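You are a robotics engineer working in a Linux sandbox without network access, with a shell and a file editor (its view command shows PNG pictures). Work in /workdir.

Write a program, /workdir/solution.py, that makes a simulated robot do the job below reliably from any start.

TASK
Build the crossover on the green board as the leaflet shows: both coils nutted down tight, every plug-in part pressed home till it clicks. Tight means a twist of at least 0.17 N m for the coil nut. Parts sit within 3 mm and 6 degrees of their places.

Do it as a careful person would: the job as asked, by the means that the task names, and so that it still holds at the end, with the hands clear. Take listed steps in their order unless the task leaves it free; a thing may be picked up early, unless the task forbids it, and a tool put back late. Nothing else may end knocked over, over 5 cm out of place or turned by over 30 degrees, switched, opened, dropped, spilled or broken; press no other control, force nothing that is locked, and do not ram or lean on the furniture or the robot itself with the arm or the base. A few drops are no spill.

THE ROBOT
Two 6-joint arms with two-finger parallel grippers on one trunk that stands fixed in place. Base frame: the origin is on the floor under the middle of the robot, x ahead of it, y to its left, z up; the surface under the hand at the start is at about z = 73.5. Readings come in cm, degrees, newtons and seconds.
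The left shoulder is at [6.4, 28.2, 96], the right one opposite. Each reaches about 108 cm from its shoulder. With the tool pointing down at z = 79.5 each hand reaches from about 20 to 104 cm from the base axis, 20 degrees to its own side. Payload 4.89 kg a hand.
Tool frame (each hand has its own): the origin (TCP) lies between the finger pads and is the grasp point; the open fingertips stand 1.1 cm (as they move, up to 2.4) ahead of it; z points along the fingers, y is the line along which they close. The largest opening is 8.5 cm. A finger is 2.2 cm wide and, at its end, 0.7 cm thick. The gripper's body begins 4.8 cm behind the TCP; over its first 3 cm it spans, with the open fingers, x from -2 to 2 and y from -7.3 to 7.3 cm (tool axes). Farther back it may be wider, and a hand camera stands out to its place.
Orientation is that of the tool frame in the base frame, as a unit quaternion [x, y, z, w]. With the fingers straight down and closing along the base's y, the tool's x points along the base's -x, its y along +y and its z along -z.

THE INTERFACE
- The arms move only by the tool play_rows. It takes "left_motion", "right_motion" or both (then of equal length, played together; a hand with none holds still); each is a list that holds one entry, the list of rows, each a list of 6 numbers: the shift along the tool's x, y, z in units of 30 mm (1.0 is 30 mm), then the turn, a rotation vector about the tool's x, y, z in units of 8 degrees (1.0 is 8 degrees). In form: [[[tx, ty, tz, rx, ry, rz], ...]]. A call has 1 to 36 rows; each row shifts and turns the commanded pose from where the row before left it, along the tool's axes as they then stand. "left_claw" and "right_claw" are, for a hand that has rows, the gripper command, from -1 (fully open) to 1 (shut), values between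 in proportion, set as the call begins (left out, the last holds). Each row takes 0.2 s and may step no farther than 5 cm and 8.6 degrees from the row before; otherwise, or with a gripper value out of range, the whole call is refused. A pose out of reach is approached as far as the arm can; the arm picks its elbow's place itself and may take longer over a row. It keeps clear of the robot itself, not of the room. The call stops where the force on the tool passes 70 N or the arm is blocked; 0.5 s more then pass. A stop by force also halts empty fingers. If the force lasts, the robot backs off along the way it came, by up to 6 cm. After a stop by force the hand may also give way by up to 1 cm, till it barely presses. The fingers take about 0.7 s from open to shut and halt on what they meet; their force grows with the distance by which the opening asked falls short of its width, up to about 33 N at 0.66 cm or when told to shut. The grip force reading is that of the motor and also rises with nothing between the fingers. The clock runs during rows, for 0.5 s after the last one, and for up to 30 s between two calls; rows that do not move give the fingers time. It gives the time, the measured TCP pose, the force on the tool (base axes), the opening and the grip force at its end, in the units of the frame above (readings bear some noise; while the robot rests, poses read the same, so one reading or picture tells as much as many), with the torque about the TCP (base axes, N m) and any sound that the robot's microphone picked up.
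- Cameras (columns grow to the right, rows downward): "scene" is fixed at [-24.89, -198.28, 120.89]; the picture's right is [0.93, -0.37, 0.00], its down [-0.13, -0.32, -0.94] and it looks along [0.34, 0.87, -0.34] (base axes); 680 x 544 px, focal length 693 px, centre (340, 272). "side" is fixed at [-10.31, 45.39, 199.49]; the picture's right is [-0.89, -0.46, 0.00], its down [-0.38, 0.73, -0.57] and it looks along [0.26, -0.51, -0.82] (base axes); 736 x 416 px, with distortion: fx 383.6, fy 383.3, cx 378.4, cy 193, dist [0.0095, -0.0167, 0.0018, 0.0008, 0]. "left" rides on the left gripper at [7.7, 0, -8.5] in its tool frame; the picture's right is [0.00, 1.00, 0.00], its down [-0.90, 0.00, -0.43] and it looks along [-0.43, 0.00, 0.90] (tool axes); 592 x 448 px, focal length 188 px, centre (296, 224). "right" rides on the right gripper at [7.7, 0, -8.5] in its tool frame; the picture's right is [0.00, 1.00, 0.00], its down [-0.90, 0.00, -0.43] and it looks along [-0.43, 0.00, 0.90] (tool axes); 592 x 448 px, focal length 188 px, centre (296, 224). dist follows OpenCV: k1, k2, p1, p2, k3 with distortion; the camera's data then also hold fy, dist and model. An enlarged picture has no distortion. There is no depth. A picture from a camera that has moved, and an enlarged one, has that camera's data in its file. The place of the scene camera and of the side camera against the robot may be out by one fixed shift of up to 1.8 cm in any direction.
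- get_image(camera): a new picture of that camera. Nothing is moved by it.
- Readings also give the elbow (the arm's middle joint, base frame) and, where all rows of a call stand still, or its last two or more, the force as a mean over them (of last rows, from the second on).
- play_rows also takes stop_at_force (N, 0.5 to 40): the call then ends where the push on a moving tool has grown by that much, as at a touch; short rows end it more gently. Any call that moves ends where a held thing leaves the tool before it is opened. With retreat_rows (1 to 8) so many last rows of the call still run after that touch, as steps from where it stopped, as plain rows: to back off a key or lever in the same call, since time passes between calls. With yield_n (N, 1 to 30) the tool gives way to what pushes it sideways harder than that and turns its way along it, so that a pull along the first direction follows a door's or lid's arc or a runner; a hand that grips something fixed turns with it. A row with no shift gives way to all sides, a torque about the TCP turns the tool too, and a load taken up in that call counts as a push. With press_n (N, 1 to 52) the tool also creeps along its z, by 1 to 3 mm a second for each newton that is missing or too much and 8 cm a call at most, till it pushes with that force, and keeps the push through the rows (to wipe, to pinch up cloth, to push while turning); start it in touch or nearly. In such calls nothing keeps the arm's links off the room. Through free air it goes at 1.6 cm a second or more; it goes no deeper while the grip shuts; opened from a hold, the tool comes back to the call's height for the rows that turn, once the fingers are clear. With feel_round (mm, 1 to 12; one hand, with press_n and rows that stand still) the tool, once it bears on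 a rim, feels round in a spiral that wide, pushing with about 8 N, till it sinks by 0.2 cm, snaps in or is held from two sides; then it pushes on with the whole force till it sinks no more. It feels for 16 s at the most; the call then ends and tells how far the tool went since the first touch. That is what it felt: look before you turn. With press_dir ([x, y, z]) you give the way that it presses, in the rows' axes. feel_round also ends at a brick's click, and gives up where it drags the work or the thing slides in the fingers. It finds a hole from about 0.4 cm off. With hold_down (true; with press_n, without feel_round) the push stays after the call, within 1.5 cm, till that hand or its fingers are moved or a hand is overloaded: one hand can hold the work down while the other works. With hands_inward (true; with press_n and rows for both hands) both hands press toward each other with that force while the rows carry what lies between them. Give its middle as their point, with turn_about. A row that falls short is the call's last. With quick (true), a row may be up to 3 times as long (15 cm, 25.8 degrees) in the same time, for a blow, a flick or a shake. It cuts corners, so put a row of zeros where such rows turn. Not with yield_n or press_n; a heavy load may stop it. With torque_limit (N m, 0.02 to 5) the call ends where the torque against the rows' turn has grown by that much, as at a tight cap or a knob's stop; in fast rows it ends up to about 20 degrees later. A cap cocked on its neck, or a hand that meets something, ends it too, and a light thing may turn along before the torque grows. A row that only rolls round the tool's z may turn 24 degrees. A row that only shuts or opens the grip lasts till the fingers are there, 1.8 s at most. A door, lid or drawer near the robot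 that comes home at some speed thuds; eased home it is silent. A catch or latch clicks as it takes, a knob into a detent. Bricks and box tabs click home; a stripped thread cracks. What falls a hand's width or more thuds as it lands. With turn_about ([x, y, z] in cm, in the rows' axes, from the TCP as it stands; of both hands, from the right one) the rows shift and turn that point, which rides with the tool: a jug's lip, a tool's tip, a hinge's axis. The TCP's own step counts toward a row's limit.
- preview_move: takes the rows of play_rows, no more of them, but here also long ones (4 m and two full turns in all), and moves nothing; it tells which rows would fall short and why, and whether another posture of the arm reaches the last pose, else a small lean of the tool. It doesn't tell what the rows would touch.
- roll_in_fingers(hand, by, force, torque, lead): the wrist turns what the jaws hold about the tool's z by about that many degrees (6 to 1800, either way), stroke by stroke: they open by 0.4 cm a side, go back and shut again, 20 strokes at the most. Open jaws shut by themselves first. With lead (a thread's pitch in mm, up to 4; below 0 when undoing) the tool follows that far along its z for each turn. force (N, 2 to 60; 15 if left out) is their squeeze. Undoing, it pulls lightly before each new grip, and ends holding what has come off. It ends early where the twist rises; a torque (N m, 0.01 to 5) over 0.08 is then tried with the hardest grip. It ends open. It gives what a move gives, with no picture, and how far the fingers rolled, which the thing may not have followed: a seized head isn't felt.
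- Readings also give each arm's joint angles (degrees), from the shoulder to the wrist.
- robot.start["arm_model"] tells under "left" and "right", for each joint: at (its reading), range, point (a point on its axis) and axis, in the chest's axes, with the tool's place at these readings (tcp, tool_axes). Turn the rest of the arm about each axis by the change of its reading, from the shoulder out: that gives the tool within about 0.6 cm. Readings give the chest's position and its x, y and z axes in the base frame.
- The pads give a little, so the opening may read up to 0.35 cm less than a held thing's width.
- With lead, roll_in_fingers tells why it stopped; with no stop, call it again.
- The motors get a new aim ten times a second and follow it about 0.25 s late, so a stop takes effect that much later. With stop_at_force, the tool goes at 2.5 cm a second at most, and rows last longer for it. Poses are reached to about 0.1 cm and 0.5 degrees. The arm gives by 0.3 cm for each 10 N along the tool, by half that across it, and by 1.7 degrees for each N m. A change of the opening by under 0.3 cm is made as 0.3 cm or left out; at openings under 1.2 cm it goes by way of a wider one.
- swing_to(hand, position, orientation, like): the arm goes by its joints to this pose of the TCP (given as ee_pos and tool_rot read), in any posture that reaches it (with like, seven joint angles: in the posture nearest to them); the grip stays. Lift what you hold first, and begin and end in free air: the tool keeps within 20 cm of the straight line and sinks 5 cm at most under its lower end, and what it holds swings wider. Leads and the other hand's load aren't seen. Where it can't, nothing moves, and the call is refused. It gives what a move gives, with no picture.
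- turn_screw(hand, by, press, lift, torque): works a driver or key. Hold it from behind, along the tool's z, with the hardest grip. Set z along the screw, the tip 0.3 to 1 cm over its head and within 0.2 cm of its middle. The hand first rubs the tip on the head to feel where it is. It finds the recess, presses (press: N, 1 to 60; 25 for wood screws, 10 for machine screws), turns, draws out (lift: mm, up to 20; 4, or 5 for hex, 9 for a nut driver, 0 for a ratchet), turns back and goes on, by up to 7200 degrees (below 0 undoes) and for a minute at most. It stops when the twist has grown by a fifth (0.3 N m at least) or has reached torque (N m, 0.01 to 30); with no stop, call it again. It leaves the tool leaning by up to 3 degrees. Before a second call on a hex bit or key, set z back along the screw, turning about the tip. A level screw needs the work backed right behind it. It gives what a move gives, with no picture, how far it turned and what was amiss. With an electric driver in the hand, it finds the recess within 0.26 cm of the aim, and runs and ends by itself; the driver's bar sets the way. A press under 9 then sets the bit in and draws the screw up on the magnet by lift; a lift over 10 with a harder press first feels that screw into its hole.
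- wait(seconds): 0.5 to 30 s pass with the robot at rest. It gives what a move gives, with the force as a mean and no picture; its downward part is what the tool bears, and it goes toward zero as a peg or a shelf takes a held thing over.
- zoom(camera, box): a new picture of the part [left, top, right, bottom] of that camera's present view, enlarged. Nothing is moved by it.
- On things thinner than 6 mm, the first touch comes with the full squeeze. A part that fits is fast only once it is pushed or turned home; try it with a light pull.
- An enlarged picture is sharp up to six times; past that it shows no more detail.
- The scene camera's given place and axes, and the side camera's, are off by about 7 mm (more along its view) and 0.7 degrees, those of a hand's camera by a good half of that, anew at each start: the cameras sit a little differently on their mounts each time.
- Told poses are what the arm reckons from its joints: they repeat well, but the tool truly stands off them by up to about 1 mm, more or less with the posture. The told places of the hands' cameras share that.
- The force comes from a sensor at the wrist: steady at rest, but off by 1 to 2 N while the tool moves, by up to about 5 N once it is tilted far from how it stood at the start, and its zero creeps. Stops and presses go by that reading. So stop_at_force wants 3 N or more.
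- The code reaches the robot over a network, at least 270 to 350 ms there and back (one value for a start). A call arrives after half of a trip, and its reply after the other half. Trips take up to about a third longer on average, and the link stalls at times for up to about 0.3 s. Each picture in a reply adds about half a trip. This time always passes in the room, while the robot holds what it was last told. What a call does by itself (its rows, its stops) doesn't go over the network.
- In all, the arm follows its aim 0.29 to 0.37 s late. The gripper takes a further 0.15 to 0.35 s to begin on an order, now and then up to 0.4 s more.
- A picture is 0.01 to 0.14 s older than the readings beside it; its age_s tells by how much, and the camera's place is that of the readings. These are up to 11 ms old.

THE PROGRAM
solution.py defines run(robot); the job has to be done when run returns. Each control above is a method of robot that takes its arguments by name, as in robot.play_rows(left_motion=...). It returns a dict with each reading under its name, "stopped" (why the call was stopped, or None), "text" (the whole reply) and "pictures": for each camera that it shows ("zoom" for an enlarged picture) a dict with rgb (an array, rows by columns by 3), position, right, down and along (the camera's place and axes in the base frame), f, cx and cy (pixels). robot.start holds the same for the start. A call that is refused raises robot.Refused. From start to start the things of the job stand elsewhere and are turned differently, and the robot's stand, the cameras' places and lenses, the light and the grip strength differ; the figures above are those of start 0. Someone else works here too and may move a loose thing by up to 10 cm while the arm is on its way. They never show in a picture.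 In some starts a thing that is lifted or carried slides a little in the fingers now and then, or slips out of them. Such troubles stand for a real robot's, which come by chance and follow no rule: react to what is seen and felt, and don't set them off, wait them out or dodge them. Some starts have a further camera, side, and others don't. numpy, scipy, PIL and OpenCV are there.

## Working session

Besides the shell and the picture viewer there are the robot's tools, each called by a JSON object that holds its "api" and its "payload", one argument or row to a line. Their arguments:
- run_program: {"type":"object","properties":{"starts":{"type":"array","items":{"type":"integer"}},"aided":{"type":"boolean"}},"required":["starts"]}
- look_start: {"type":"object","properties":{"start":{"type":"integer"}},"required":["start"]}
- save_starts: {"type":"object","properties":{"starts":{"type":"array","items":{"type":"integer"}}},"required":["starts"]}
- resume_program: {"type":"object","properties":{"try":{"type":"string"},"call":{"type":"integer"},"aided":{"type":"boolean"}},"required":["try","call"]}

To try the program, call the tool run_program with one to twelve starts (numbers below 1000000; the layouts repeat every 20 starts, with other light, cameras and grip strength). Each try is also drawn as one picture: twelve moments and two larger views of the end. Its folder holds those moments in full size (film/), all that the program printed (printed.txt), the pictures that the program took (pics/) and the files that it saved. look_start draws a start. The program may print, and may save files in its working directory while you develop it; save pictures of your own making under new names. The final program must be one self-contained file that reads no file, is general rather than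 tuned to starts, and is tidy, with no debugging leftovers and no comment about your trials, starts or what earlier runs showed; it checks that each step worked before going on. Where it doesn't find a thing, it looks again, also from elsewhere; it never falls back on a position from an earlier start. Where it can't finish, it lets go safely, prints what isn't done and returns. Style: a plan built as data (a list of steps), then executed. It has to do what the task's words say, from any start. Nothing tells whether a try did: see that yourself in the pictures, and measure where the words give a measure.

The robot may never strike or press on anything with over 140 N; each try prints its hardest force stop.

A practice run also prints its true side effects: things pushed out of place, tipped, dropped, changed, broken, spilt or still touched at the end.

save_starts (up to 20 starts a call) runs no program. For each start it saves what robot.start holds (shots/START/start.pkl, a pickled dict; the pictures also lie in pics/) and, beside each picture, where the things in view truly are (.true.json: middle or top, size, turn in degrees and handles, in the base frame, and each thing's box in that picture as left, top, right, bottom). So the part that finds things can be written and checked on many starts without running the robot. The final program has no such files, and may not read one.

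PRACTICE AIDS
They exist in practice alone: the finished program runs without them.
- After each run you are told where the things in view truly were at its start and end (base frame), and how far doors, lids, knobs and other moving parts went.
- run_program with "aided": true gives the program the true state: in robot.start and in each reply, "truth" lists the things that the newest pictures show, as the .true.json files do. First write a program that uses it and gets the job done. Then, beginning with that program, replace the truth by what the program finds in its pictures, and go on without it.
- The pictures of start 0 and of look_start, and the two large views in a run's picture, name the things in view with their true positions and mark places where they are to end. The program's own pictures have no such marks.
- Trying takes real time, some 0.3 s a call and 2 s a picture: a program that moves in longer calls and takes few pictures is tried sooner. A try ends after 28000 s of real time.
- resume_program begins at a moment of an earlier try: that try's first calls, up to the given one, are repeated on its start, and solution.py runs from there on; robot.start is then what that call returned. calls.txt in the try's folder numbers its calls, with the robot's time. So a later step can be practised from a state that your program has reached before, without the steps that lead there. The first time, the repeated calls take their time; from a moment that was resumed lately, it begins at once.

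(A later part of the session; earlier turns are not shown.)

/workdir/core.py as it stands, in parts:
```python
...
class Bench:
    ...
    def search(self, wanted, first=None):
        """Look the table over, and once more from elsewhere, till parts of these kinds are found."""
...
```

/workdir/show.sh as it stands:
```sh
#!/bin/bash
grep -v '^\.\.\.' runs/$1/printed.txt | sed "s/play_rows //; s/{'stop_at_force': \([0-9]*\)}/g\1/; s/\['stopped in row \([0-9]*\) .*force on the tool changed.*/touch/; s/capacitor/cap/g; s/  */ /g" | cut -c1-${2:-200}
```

View /workdir/v/a.png

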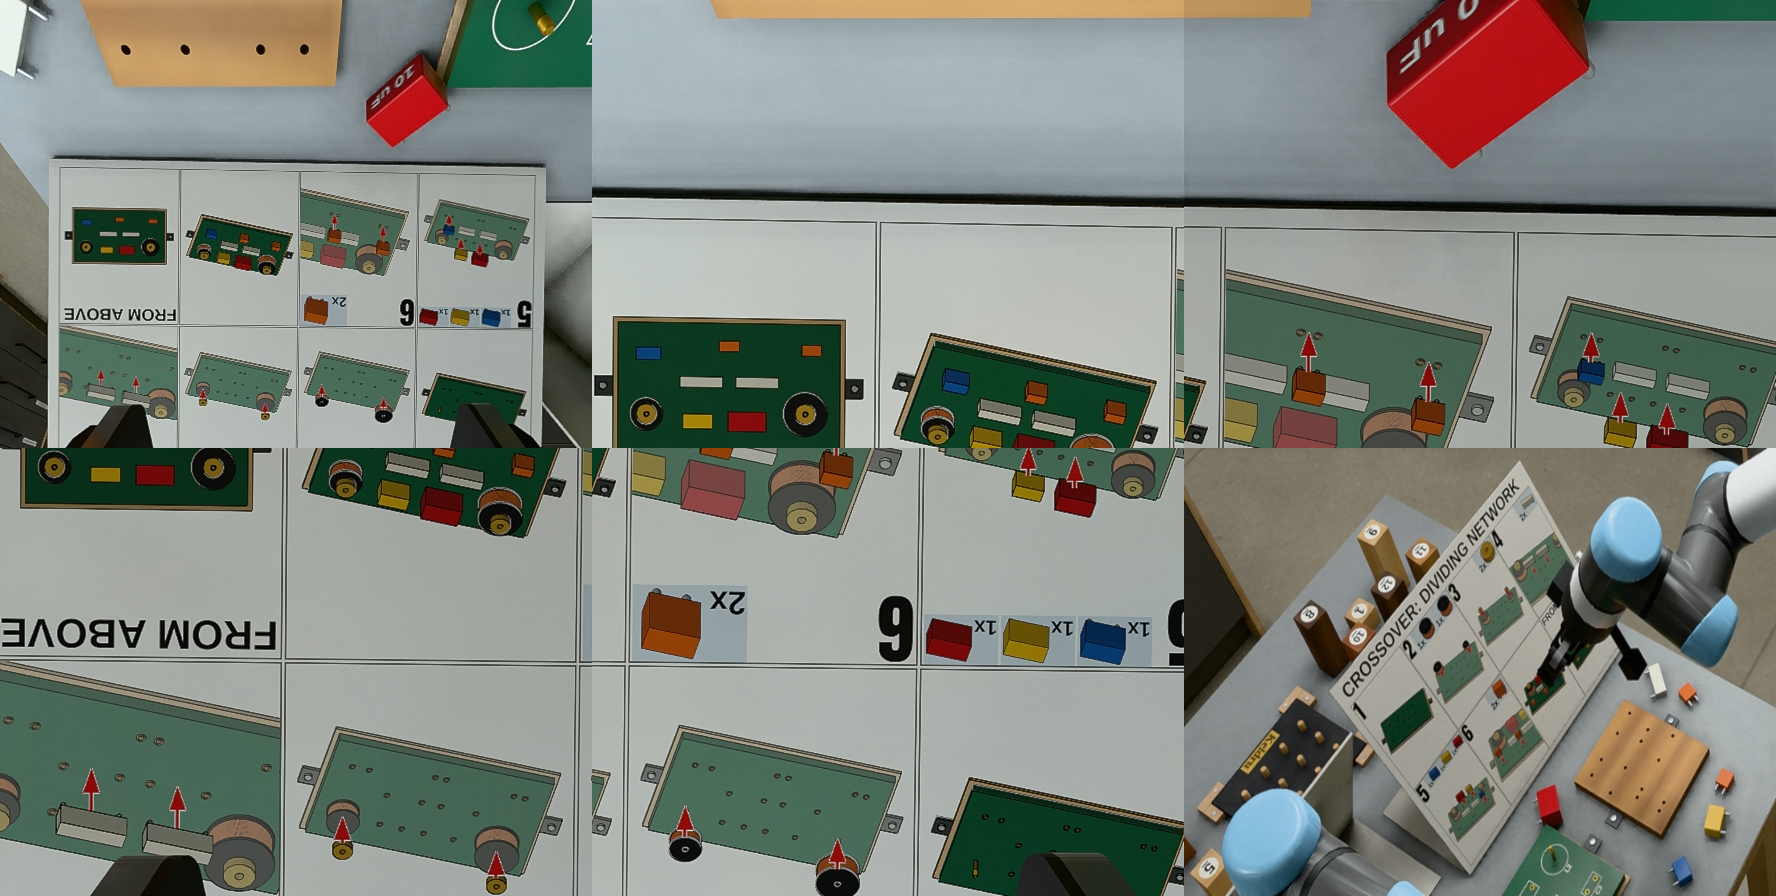

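{"api": "run_program", "payload": {
  "starts": [21,28,31],
  "aided": true
}}

```text
start 21: the program ran to its end; ended at 1247 s after 446 calls; force stops 0; side effects: none; picture: runs/018_start21/film.png
truly, at the start (base frame, cm): large copper coil middle [51.7, 27.2, 74.9], turned 116.0 degrees; small copper coil middle [59.0, 18.6, 74.5], turned -99.0 degrees; large capacitor middle [38.1, -19.1, 74.7], turned 39.0 degrees; medium capacitor middle [52.8, -46.9, 74.4], turned 62.0 degrees; small capacitor middle [37.5, -10.2, 74.2], turned -116.0 degrees; power resistor middle [40.7, 2.4, 74.1], turned 74.0 degrees; power resistor middle [53.3, -22.0, 74.7], turned -176.0 degrees; link plug middle [62.9, -35.9, 74.1], turned -124.0 degrees; link plug middle [41.9, -44.0, 74.1], turned 27.0 degrees; coil nut middle [66.8, 5.8, 74.1], turned -40.0 degrees; coil nut middle [47.5, 15.6, 74.1], turned -140.0 degrees; diffuser chart middle [81.1, 18.0, 86.8], turned 90.0 degrees; leaflet middle [77.7, -26.9, 86.8], turned -86.0 degrees
truly, at the end (base frame, cm): large copper coil middle [55.7, 6.3, 76.5], turned 116.0 degrees; small copper coil middle [55.9, -13.0, 76.1], turned -100.0 degrees; large capacitor middle [56.7, -0.8, 76.2], turned 90.0 degrees; medium capacitor middle [56.7, -6.8, 76.0], turned 90.0 degrees; small capacitor middle [48.5, -12.8, 75.8], turned 90.0 degrees; power resistor middle [51.9, 0.4, 75.6], turned 90.0 degrees; power resistor middle [51.9, -6.4, 75.6], turned 91.0 degrees; link plug middle [47.9, 7.0, 75.8], turned 90.0 degrees; link plug middle [47.5, -3.0, 75.8], turned 90.0 degrees; coil nut middle [55.7, 6.3, 78.5], turned -68.0 degrees; coil nut middle [55.9, -13.0, 77.7], turned -170.0 degrees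; bass port middle [45.0, 51.0, 75.7], turned -90.0 degrees; control knob middle [52.5, 48.5, 74.3], turned -90.0 degrees; full range driver middle [53.0, 56.5, 75.1], turned -90.0 degrees; small tweeter middle [45.0, 59.0, 74.7], turned -90.0 degrees; control knob middle [58.5, 48.5, 74.3], turned -90.0 degrees
 2 rim 0.85 at [-1.26 -0.06  1.24] before err [-0.06  0.01  0.03] yaw 0 tilt 45/45 | fit err [-0.   -0.02 -0.07] yaw 0 tilt 45/45
  #376 in hand left views 1 rim 0.89 at [0.03 0.01 2.58] before err [ 0.05  0.02 -0.01] yaw 0 tilt 0/0 | fit err [ 0.05  0.01 -0.08] yaw 0 tilt 0/0
   #378 play_rows left {'stop_at_force': 4.5} [56.67, -0.82, 79.33] F [-0.8, 0.3, 1.4] w 2.42 ['stopped in row 12 (left hand): the force on the tool changed by as muc']
  #378 lower_in left 0.15
   #379 play_rows left {'press_n': 24} [56.69, -0.82, 79.21] F [-6.8, 4.3, 23.5] w 2.42 ['heard: snap']
  #383 proud 0.01 err [-0.03  0.02 -0.03] yaw 0 tilt 0/0
#383 STEP link plug J1 try 0 t=1100.9 cpu=53 real=1431
  #383 pick right link plug [ 62.38 -35.66  74.07] w 2.4 open 3.6 yaw/lean -34.0 [ 1.  1. -0.]
  #393 hand_over
  #398 in hand right views 2 rim 0.96 at [1.41 0.05 2.12] before err [-0.09 -0.07 -0.13] yaw 1 tilt 45/46 | fit err [-0.04 -0.05 -0.1 ] yaw 1 tilt 46/46
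  #407 in hand left views 1 rim 0.83 at [-0.01  0.02  2.32] before err [-0.01 -0.06 -0.03] yaw 0 tilt 0/0 | fit err [ 0.02 -0.07 -0.05] yaw -0 tilt 2/0
   #409 play_rows left {'stop_at_force': 4.5} [47.82, 7.03, 78.7] F [-0.8, 0.1, 1.4] w 1.29 ['stopped in row 12 (left hand): the force on the tool changed by as muc']
  #409 lower_in left 0.12
   #410 play_rows left {'press_n': 24} [47.88, 7.02, 78.58] F [-6.4, 3.5, 24.0] w 1.33 ['heard: snap']
  #413 proud 0.02 err [-0.05  0.   -0.03] yaw 0 tilt 0/0
#413 STEP link plug J2 try 0 t=1167.2 cpu=53 real=1509
  #413 pick right link plug [ 42.06 -44.41  74.08] w 2.4 open 3.6 yaw/lean -63.0 [ 1.  0. -0.]
  #423 hand_over
  #428 in hand right views 2 rim 0.79 at [-1.2  -0.04  1.88] before err [-0.07  0.05  0.03] yaw 1 tilt 45/44 | fit err [-0.02 -0.01  0.  ] yaw 1 tilt 44/44
  #437 in hand left views 1 rim 0.84 at [-0.05  0.02  2.56] before err [0.01 0.05 0.02] yaw -0 tilt 0/0 | fit err [ 0.03 -0.03 -0.02] yaw -1 tilt 2/0
   #440 play_rows left {'stop_at_force': 4.5} [47.5, -2.99, 79.63] F [-1.2, 0.4, -0.5] w 1.29 ['stopped in row 7 (left hand): the force on the tool changed by as much']
  #440 lower_in left 0.84
   #441 play_rows left {'press_n': 24, 'feel_round': 4} [47.34, -2.98, 78.8] F [1.5, -0.7, 0.8] w 1.29 ['the left tool went since the first touch: [-0.15, 0.03, -0.12]', 'heard: snap', 'stopped in row 8 (left hand): it sank and bears again, or is held from']
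  #444 proud 0.02 err [-0.02  0.   -0.03] yaw 0 tilt 0/0
All done.
calls 446 pics 110 real 1613 12:13:02 12:39:54

start 28: the program ran to its end; ended at 1348 s after 506 calls; force stops 0; side effects: none; picture: runs/018_start28/film.png
truly, at the start (base frame, cm): large copper coil middle [64.6, 46.4, 74.9], turned 56.0 degrees; small copper coil middle [55.2, 8.9, 74.5], turned 102.0 degrees; large capacitor middle [54.0, -4.4, 74.7], turned -122.0 degrees; medium capacitor middle [56.3, -20.3, 74.4], turned -144.0 degrees; small capacitor middle [56.9, -11.2, 74.2], turned 88.0 degrees; power resistor middle [61.8, -0.9, 74.1], turned 70.0 degrees; power resistor middle [79.9, -14.0, 74.1], turned 14.0 degrees; link plug middle [82.5, -4.0, 74.1], turned 105.0 degrees; link plug middle [71.1, -16.7, 74.5], turned 85.0 degrees; coil nut middle [80.0, 33.8, 74.1], turned -131.0 degrees; coil nut middle [56.6, 20.8, 74.1], turned -122.0 degrees; bass port middle [65.0, 56.0, 75.7], turned -90.0 degrees; control knob middle [72.5, 53.5, 74.3], turned -90.0 degrees; control knob middle [78.5, 53.5, 74.3], turned -90.0 degrees
truly, at the end (base frame, cm): large copper coil middle [75.7, 11.3, 76.5], turned 56.0 degrees; small copper coil middle [75.9, -8.0, 76.1], turned 102.0 degrees; large capacitor middle [76.7, 4.2, 76.2], turned 90.0 degrees; medium capacitor middle [76.7, -1.8, 76.0], turned 90.0 degrees; small capacitor middle [68.5, -7.8, 75.8], turned 90.0 degrees; power resistor middle [71.9, -1.4, 75.6], turned 90.0 degrees; power resistor middle [71.9, 5.4, 75.6], turned 90.0 degrees; link plug middle [67.9, 12.0, 75.8], turned 90.0 degrees; link plug middle [67.5, 2.0, 75.8], turned 90.0 degrees; coil nut middle [75.7, 11.3, 78.5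], turned -161.0 degrees; coil nut middle [75.9, -8.0, 77.7], turned -142.0 degrees; bass port middle [65.0, 56.0, 75.7], turned -90.0 degrees; brass thumb nut middle [57.7, 68.8, 74.1], turned -90.0 degrees; small tweeter middle [65.0, 64.0, 74.7], turned -90.0 degrees; brass thumb nut middle [57.7, 74.6, 74.1], turned -90.0 degrees; control knob middle [72.5, 53.5, 74.3], turned -90.0 degrees
3] w 2.41 ['heard: snap']
  #418 proud -0.02 err [ 0.06 -0.01 -0.07] yaw 0 tilt 0/0
#418 STEP link plug J1 try 0 t=1148.8 cpu=60 real=1496
  #418 pick right link plug [82.95 -3.89 74.06] w 2.4 open 3.6 yaw/lean 16.0 [ 0. -0.  0.]
  #428 put_down right
   #431 play_rows right {'stop_at_force': 4} [56.92, -4.01, 76.26] F [-0.1, 1.4, 0.2] w 2.41 ['stopped in row 7 (right hand): the force on the tool changed by as muc']
  #433 search ['link plug']
  #442 locate link plug [56.59 -3.99 74.07] mark 0.84 err [-0.01  0.01 -0.04] yaw 1 tilt 89/90
  #442 pick right link plug [56.59 -3.99 74.07] w 2.4 open 3.6 yaw/lean 1.0 [ 1. -1.  0.]
  #450 hand_over
  #455 in hand right views 2 rim 0.72 at [-1.16  0.    1.81] before err [ 0.02  0.09 -0.1 ] yaw 0 tilt 45/47 | fit err [ 0.02 -0.11 -0.09] yaw -0 tilt 47/47
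  #464 in hand left views 1 rim 0.81 at [0.04 0.04 2.8 ] before err [-0.04  0.06  0.2 ] yaw 0 tilt 0/0 | fit err [-0.    0.07 -0.06] yaw 0 tilt 1/0
  #466 in hand left views 2 rim 0.53 at [0.03 0.01 2.85] before err [0.07 0.05 0.22] yaw 0 tilt 0/0 | fit err [ 0.08  0.08 -0.08] yaw 0 tilt 3/0
   #469 play_rows left {'stop_at_force': 4.5} [67.99, 12.16, 79.96] F [-0.1, 0.0, 0.0] w 1.27 ['stopped in row 6 (left hand): the force on the tool changed by as much']
  #469 lower_in left 0.88
   #470 play_rows left {'press_n': 24, 'feel_round': 4} [67.83, 12.05, 79.08] F [0.8, -0.9, 0.8] w 1.33 ['the left tool went since the first touch: [-0.15, -0.08, -0.15]', 'heard: snap', 'stopped in row 8 (left hand): it sank and bears again, or is held from']
  #473 proud 0.0 err [ 0.06 -0.01 -0.07] yaw 0 tilt 0/0
#473 STEP link plug J2 try 0 t=1273.2 cpu=66 real=1661
  #473 pick right link plug [ 71.52 -16.73  74.44] w 2.4 open 2.9 yaw/lean -6.0 [-22.   1.   0.]
  #483 hand_over
  #488 in hand right views 2 rim 0.70 at [-1.2 -0.   2.3] before err [-0.03  0.02 -0.12] yaw -2 tilt 45/46 | fit err [-0.02 -0.15 -0.06] yaw -2 tilt 48/46
  #497 in hand left views 1 rim 0.80 at [-0.06  0.    2.48] before err [ 0.07  0.   -0.08] yaw 0 tilt 0/1 | fit err [ 0.07 -0.09 -0.15] yaw 1 tilt 2/1
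   #499 play_rows left {'stop_at_force': 4.5} [67.53, 1.97, 79.32] F [-0.7, -1.0, -1.4] w 1.27 ['stopped in row 8 (left hand): the force on the tool changed by as much']
  #499 lower_in left 0.68
   #500 play_rows left {'press_n': 24} [67.51, 1.97, 78.49] F [-9.2, 5.0, 24.9] w 1.33 ['heard: snap']
  #504 proud 0.01 err [ 0.06 -0.01 -0.07] yaw 0 tilt 0/0
All done.
calls 506 pics 126 real 1756 12:13:01 12:42:17

start 31: the program ran to its end; ended at 1287 s after 479 calls; force stops 0; side effects: none; picture: runs/018_start31/film.png
truly, at the start (base frame, cm): large copper coil middle [61.0, 31.3, 74.9], turned -4.0 degrees; small copper coil middle [81.3, 32.0, 74.5], turned 171.0 degrees; large capacitor middle [78.9, -28.9, 74.7], turned -1.0 degrees; medium capacitor middle [57.1, 7.2, 74.4], turned -41.0 degrees; small capacitor middle [54.8, -10.5, 74.2], turned 7.0 degrees; power resistor middle [68.3, -30.2, 74.1], turned -161.0 degrees; power resistor middle [79.7, -5.4, 74.1], turned 117.0 degrees; link plug middle [55.7, -18.5, 74.1], turned 21.0 degrees; link plug middle [55.6, -3.6, 74.1], turned 77.0 degrees; coil nut middle [60.6, 18.7, 74.1], turned -125.0 degrees; coil nut middle [59.6, 49.6, 74.1], turned -53.0 degrees; control knob middle [72.5, 63.5, 74.3], turned -90.0 degrees; bass port middle [65.0, 66.0, 75.7], turned -90.0 degrees; control knob middle [78.5, 63.5, 74.3], turned -90.0 degrees; diffuser chart middle [101.1, 33.0, 86.8], turned 90.0 degrees; full range driver middle [73.0, 71.5, 75.1], turned -90.0 degrees
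truly, at the end (base frame, cm): large copper coil middle [75.8, 21.2, 76.5], turned -4.0 degrees; small copper coil middle [75.9, 1.9, 76.1], turned 166.0 degrees; large capacitor middle [76.7, 14.2, 76.2], turned 90.0 degrees; medium capacitor middle [76.7, 8.2, 76.0], turned 90.0 degrees; small capacitor middle [68.5, 2.2, 75.8], turned 90.0 degrees; power resistor middle [71.9, 8.6, 75.6], turned 90.0 degrees; power resistor middle [71.9, 15.4, 75.6], turned 90.0 degrees; link plug middle [67.5, 12.0, 75.8], turned 90.0 degrees; link plug middle [67.9, 22.0, 75.8], turned 90.0 degrees; coil nut middle [75.9, 2.0, 77.7], turned -154.0 degrees; coil nut middle [75.7, 21.3, 78.5], turned -76.0 degrees; bass port middle [65.0, 66.0, 75.7], turned -90.0 degrees; control knob middle [72.5, 63.5, 74.3], turned -90.0 degrees; small tweeter middle [65.0, 74.0, 74.7], turned -90.0 degrees; brass thumb nut middle [57.7, 78.8, 74.1], turned -90.0 degrees; full range driver middle [73.0, 71.5, 75.1], turned -90.0 degrees
at [1.2  0.02 1.21] before err [ 0.03 -0.09 -0.02] yaw 0 tilt 45/45 | fit err [ 0.05 -0.09 -0.12] yaw -0 tilt 45/45
  #407 in hand left views 1 rim 0.86 at [0.04 0.01 2.56] before err [ 0.04 -0.   -0.06] yaw -0 tilt 0/0 | fit err [ 0.05 -0.01 -0.1 ] yaw -0 tilt 1/0
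   #409 play_rows left {'stop_at_force': 4.5} [76.69, 14.09, 79.24] F [-0.2, 0.5, 0.9] w 2.39 ['stopped in row 12 (left hand): the force on the tool changed by as muc']
  #409 lower_in left 0.10
   #410 play_rows left {'press_n': 24} [76.72, 14.11, 79.13] F [-6.6, 2.7, 22.2] w 2.39 ['heard: snap']
  #414 proud -0.02 err [ 0.03 -0.05 -0.08] yaw -0 tilt 0/0
#414 STEP link plug J1 try 0 t=1139.7 cpu=55 real=1491
  #414 pick right link plug [56.14 -3.75 74.2 ] w 2.4 open 3.6 yaw/lean -13.0 [-0.  0.  0.]
  #424 hand_over
  #429 in hand right views 2 rim 0.80 at [-1.33  0.    2.14] before err [ 0.08 -0.08  0.05] yaw -1 tilt 45/45 | fit err [ 0.08 -0.    0.01] yaw -1 tilt 45/45
  #439 in hand left views 1 rim 0.80 at [-0.01 -0.    2.53] before err [-0.03 -0.04  0.08] yaw -0 tilt 0/1 | fit err [-0.04 -0.02 -0.02] yaw -0 tilt 1/1
   #441 play_rows left {'stop_at_force': 4.5} [67.96, 21.96, 79.67] F [-0.1, 0.3, -0.4] w 1.29 ['stopped in row 6 (left hand): the force on the tool changed by as much']
  #441 lower_in left 1.02
   #442 play_rows left {'press_n': 24, 'feel_round': 4} [67.8, 21.91, 78.78] F [-0.6, 1.0, 1.7] w 1.29 ['the left tool went since the first touch: [-0.15, -0.05, -0.11]', 'heard: snap', 'stopped in row 8 (left hand): it sank and bears again, or is held from']
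  #445 proud 0.01 err [ 0.04 -0.04 -0.08] yaw -0 tilt 0/0
#445 STEP link plug J2 try 0 t=1212.6 cpu=55 real=1586
  #445 pick right link plug [ 55.92 -19.05  74.18] w 2.4 open 3.6 yaw/lean -69.0 [-0. -0.  0.]
  #456 hand_over
  #461 in hand right views 2 rim 0.81 at [-1.33 -0.03  2.05] before err [0.03 0.03 0.01] yaw -0 tilt 45/46 | fit err [ 0.06  0.09 -0.03] yaw -0 tilt 46/46
  #470 in hand left views 1 rim 0.78 at [-0.02  0.02  2.54] before err [-0.01 -0.04 -0.02] yaw 0 tilt 0/0 | fit err [ 0.01 -0.04 -0.15] yaw -0 tilt 1/0
   #472 play_rows left {'stop_at_force': 4.5} [67.54, 11.98, 78.9] F [-1.0, 0.6, 1.4] w 1.29 ['stopped in row 10 (left hand): the force on the tool changed by as muc']
  #472 lower_in left 0.28
   #473 play_rows left {'press_n': 24} [67.52, 11.97, 78.78] F [-8.4, 3.3, 24.2] w 1.29 ['heard: snap']
  #477 proud 0.03 err [ 0.03 -0.04 -0.08] yaw -0 tilt 0/0
All done.
calls 479 pics 119 real 1682 12:13:02 12:41:04
```

```bash
cd /workdir && nproc && cat > brief.sh <<'E'
#!/bin/bash
# brief.sh RUNPREFIX : anomalies only
for d in runs/$1*; do echo "== $d"; python - $d <<'P'
import sys,re
L=open(sys.argv[1]+'/printed.txt').read().split('\n')
marks=[];left=[];nip=[];proud=[];rims=[];cur=''
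for l in L:
    l=re.sub(r' +',' ',l).replace('capacitor','cap')
    if 'STEP' in l:
        cur=' '.join(l.split()[2:-5])
        if ' try 0' not in l: print(l[:70])
    if m:=re.search(r'locate .* mark ([\d.]+)',l):
        marks.append(m[1])
    if m:=re.search(r'lower_in left (\S+)',l): left.append(m[1])
    if m:=re.search(r'nip_up (\S+) yaw (\S+)',l): nip.append(m[1]+'@'+m[2])
    if m:=re.search(r'in hand (\w)\w+ views (\d) rim (\S+)',l): rims.append(m[1]+m[2]+':'+m[3][1:])
    if m:=re.search(r'proud (\S+)',l):
        if 'nut' not in cur or m[1]=='None': proud.append(m[1])
    if re.search(r'FAILED|put_down|felt|thud|pop|crack|out of reach|left the|Giving|Not done|All done|Traceback|While|slip|slid|^calls',l) and 'try_step FAILED' not in l: print('  ',cur,'|',l[:210])
print(' marks',*marks);print(' left',*left,'| nip',*nip);print(' rims',*rims);print(' proud',*proud)
P
done
E
chmod +x brief.sh; ./brief.sh 018
```

```text
2
== runs/018_start21
   link plug J2 | All done.
   link plug J2 | calls 446 pics 110 real 1613 12:13:02 12:39:54
 marks 0.88 0.92 0.91 0.84 0.92 0.93 0.91 0.91 0.87 0.84 0.95
 left 0.04 0.01 0.63 0.62 0.82 0.76 0.12 0.15 0.15 0.12 0.84 | nip 0.27@-47 0.26@-15
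 rims l1:.84 l1:.83 l1:.95 l1:.96 r2:.80 l1:.86 r2:.91 l1:.81 r2:.96 l1:.83 r2:.88 l1:.87 r2:.85 l1:.89 r2:.96 l1:.83 r2:.79 l1:.84
 proud -0.01 -0.05 0.05 0.06 0.0 0.04 0.01 0.02 0.02
== runs/018_start28
   coil nut L2 |  #208 play_rows left {} [56.64, 20.74, 78.49] F [-0.1, -0.2, -2.0] w 0.0 ['stopped in row 4 (left hand): the held thing left the tool; the comman']
   coil nut L2 |  #208 pick FAILED: the left arm was stopped: stopped in row 4 (left hand): the held thing left the tool; the commanded pose is now the measured one
   coil nut L2 | The coil nut for L2: the left arm was stopped: stopped in row 4 (left hand): the held thing left the tool; the commanded pose is now the measured one.
#210 STEP coil nut L2 try 1 t=566.4 cpu=57 real=694
   link plug J1 |  #428 put_down right
   link plug J2 | All done.
   link plug J2 | calls 506 pics 126 real 1756 12:13:01 12:42:17
 marks 0.70 0.81 0.41 0.83 0.76 0.71 0.80 0.78 0.78 0.91 0.92 0.95 0.93 0.84
 left -0.02 -0.03 0.56 0.60 1.04 0.77 0.40 0.38 0.11 0.88 0.68 | nip 0.27@-51 0.27@-31
 rims l1:.74 l1:.77 l1:.95 l1:.81 r2:.76 l1:.80 r2:.81 l1:.76 r2:.74 l1:.80 r2:.77 l1:.83 r2:.72 l1:.82 l2:.61 r2:.72 l1:.81 l2:.53 r2:.70 l1:.80
 proud 0.01 -0.0 0.14 0.05 -0.02 0.01 -0.02 0.0 0.01
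== runs/018_start31
   coil nut L1 |  #158 pick FAILED: the coil nut is no longer where it was seen
#159 STEP coil nut L1 try 1 t=306.2 cpu=50 real=387
   link plug J2 | All done.
   link plug J2 | calls 479 pics 119 real 1682 12:13:02 12:41:04
 marks 0.90 0.86 0.93 0.93 0.22 0.93 0.92 0.91 0.89 0.96 0.95 0.91 0.90
 left -0.02 0.03 0.63 0.72 0.89 0.06 0.26 0.14 0.10 1.02 0.28 | nip 0.30@-55 0.27@-44
 rims l1:.85 l1:.86 l1:.94 l1:.92 r2:.89 l1:.81 r2:.87 l1:.83 r2:.88 l1:.85 r2:.94 l1:.83 r2:.89 l1:.86 r2:.80 l1:.80 r2:.81 l1:.78
 proud 0.01 -0.0 0.21 0.08 -0.02 0.0 -0.02 0.01 0.03
```

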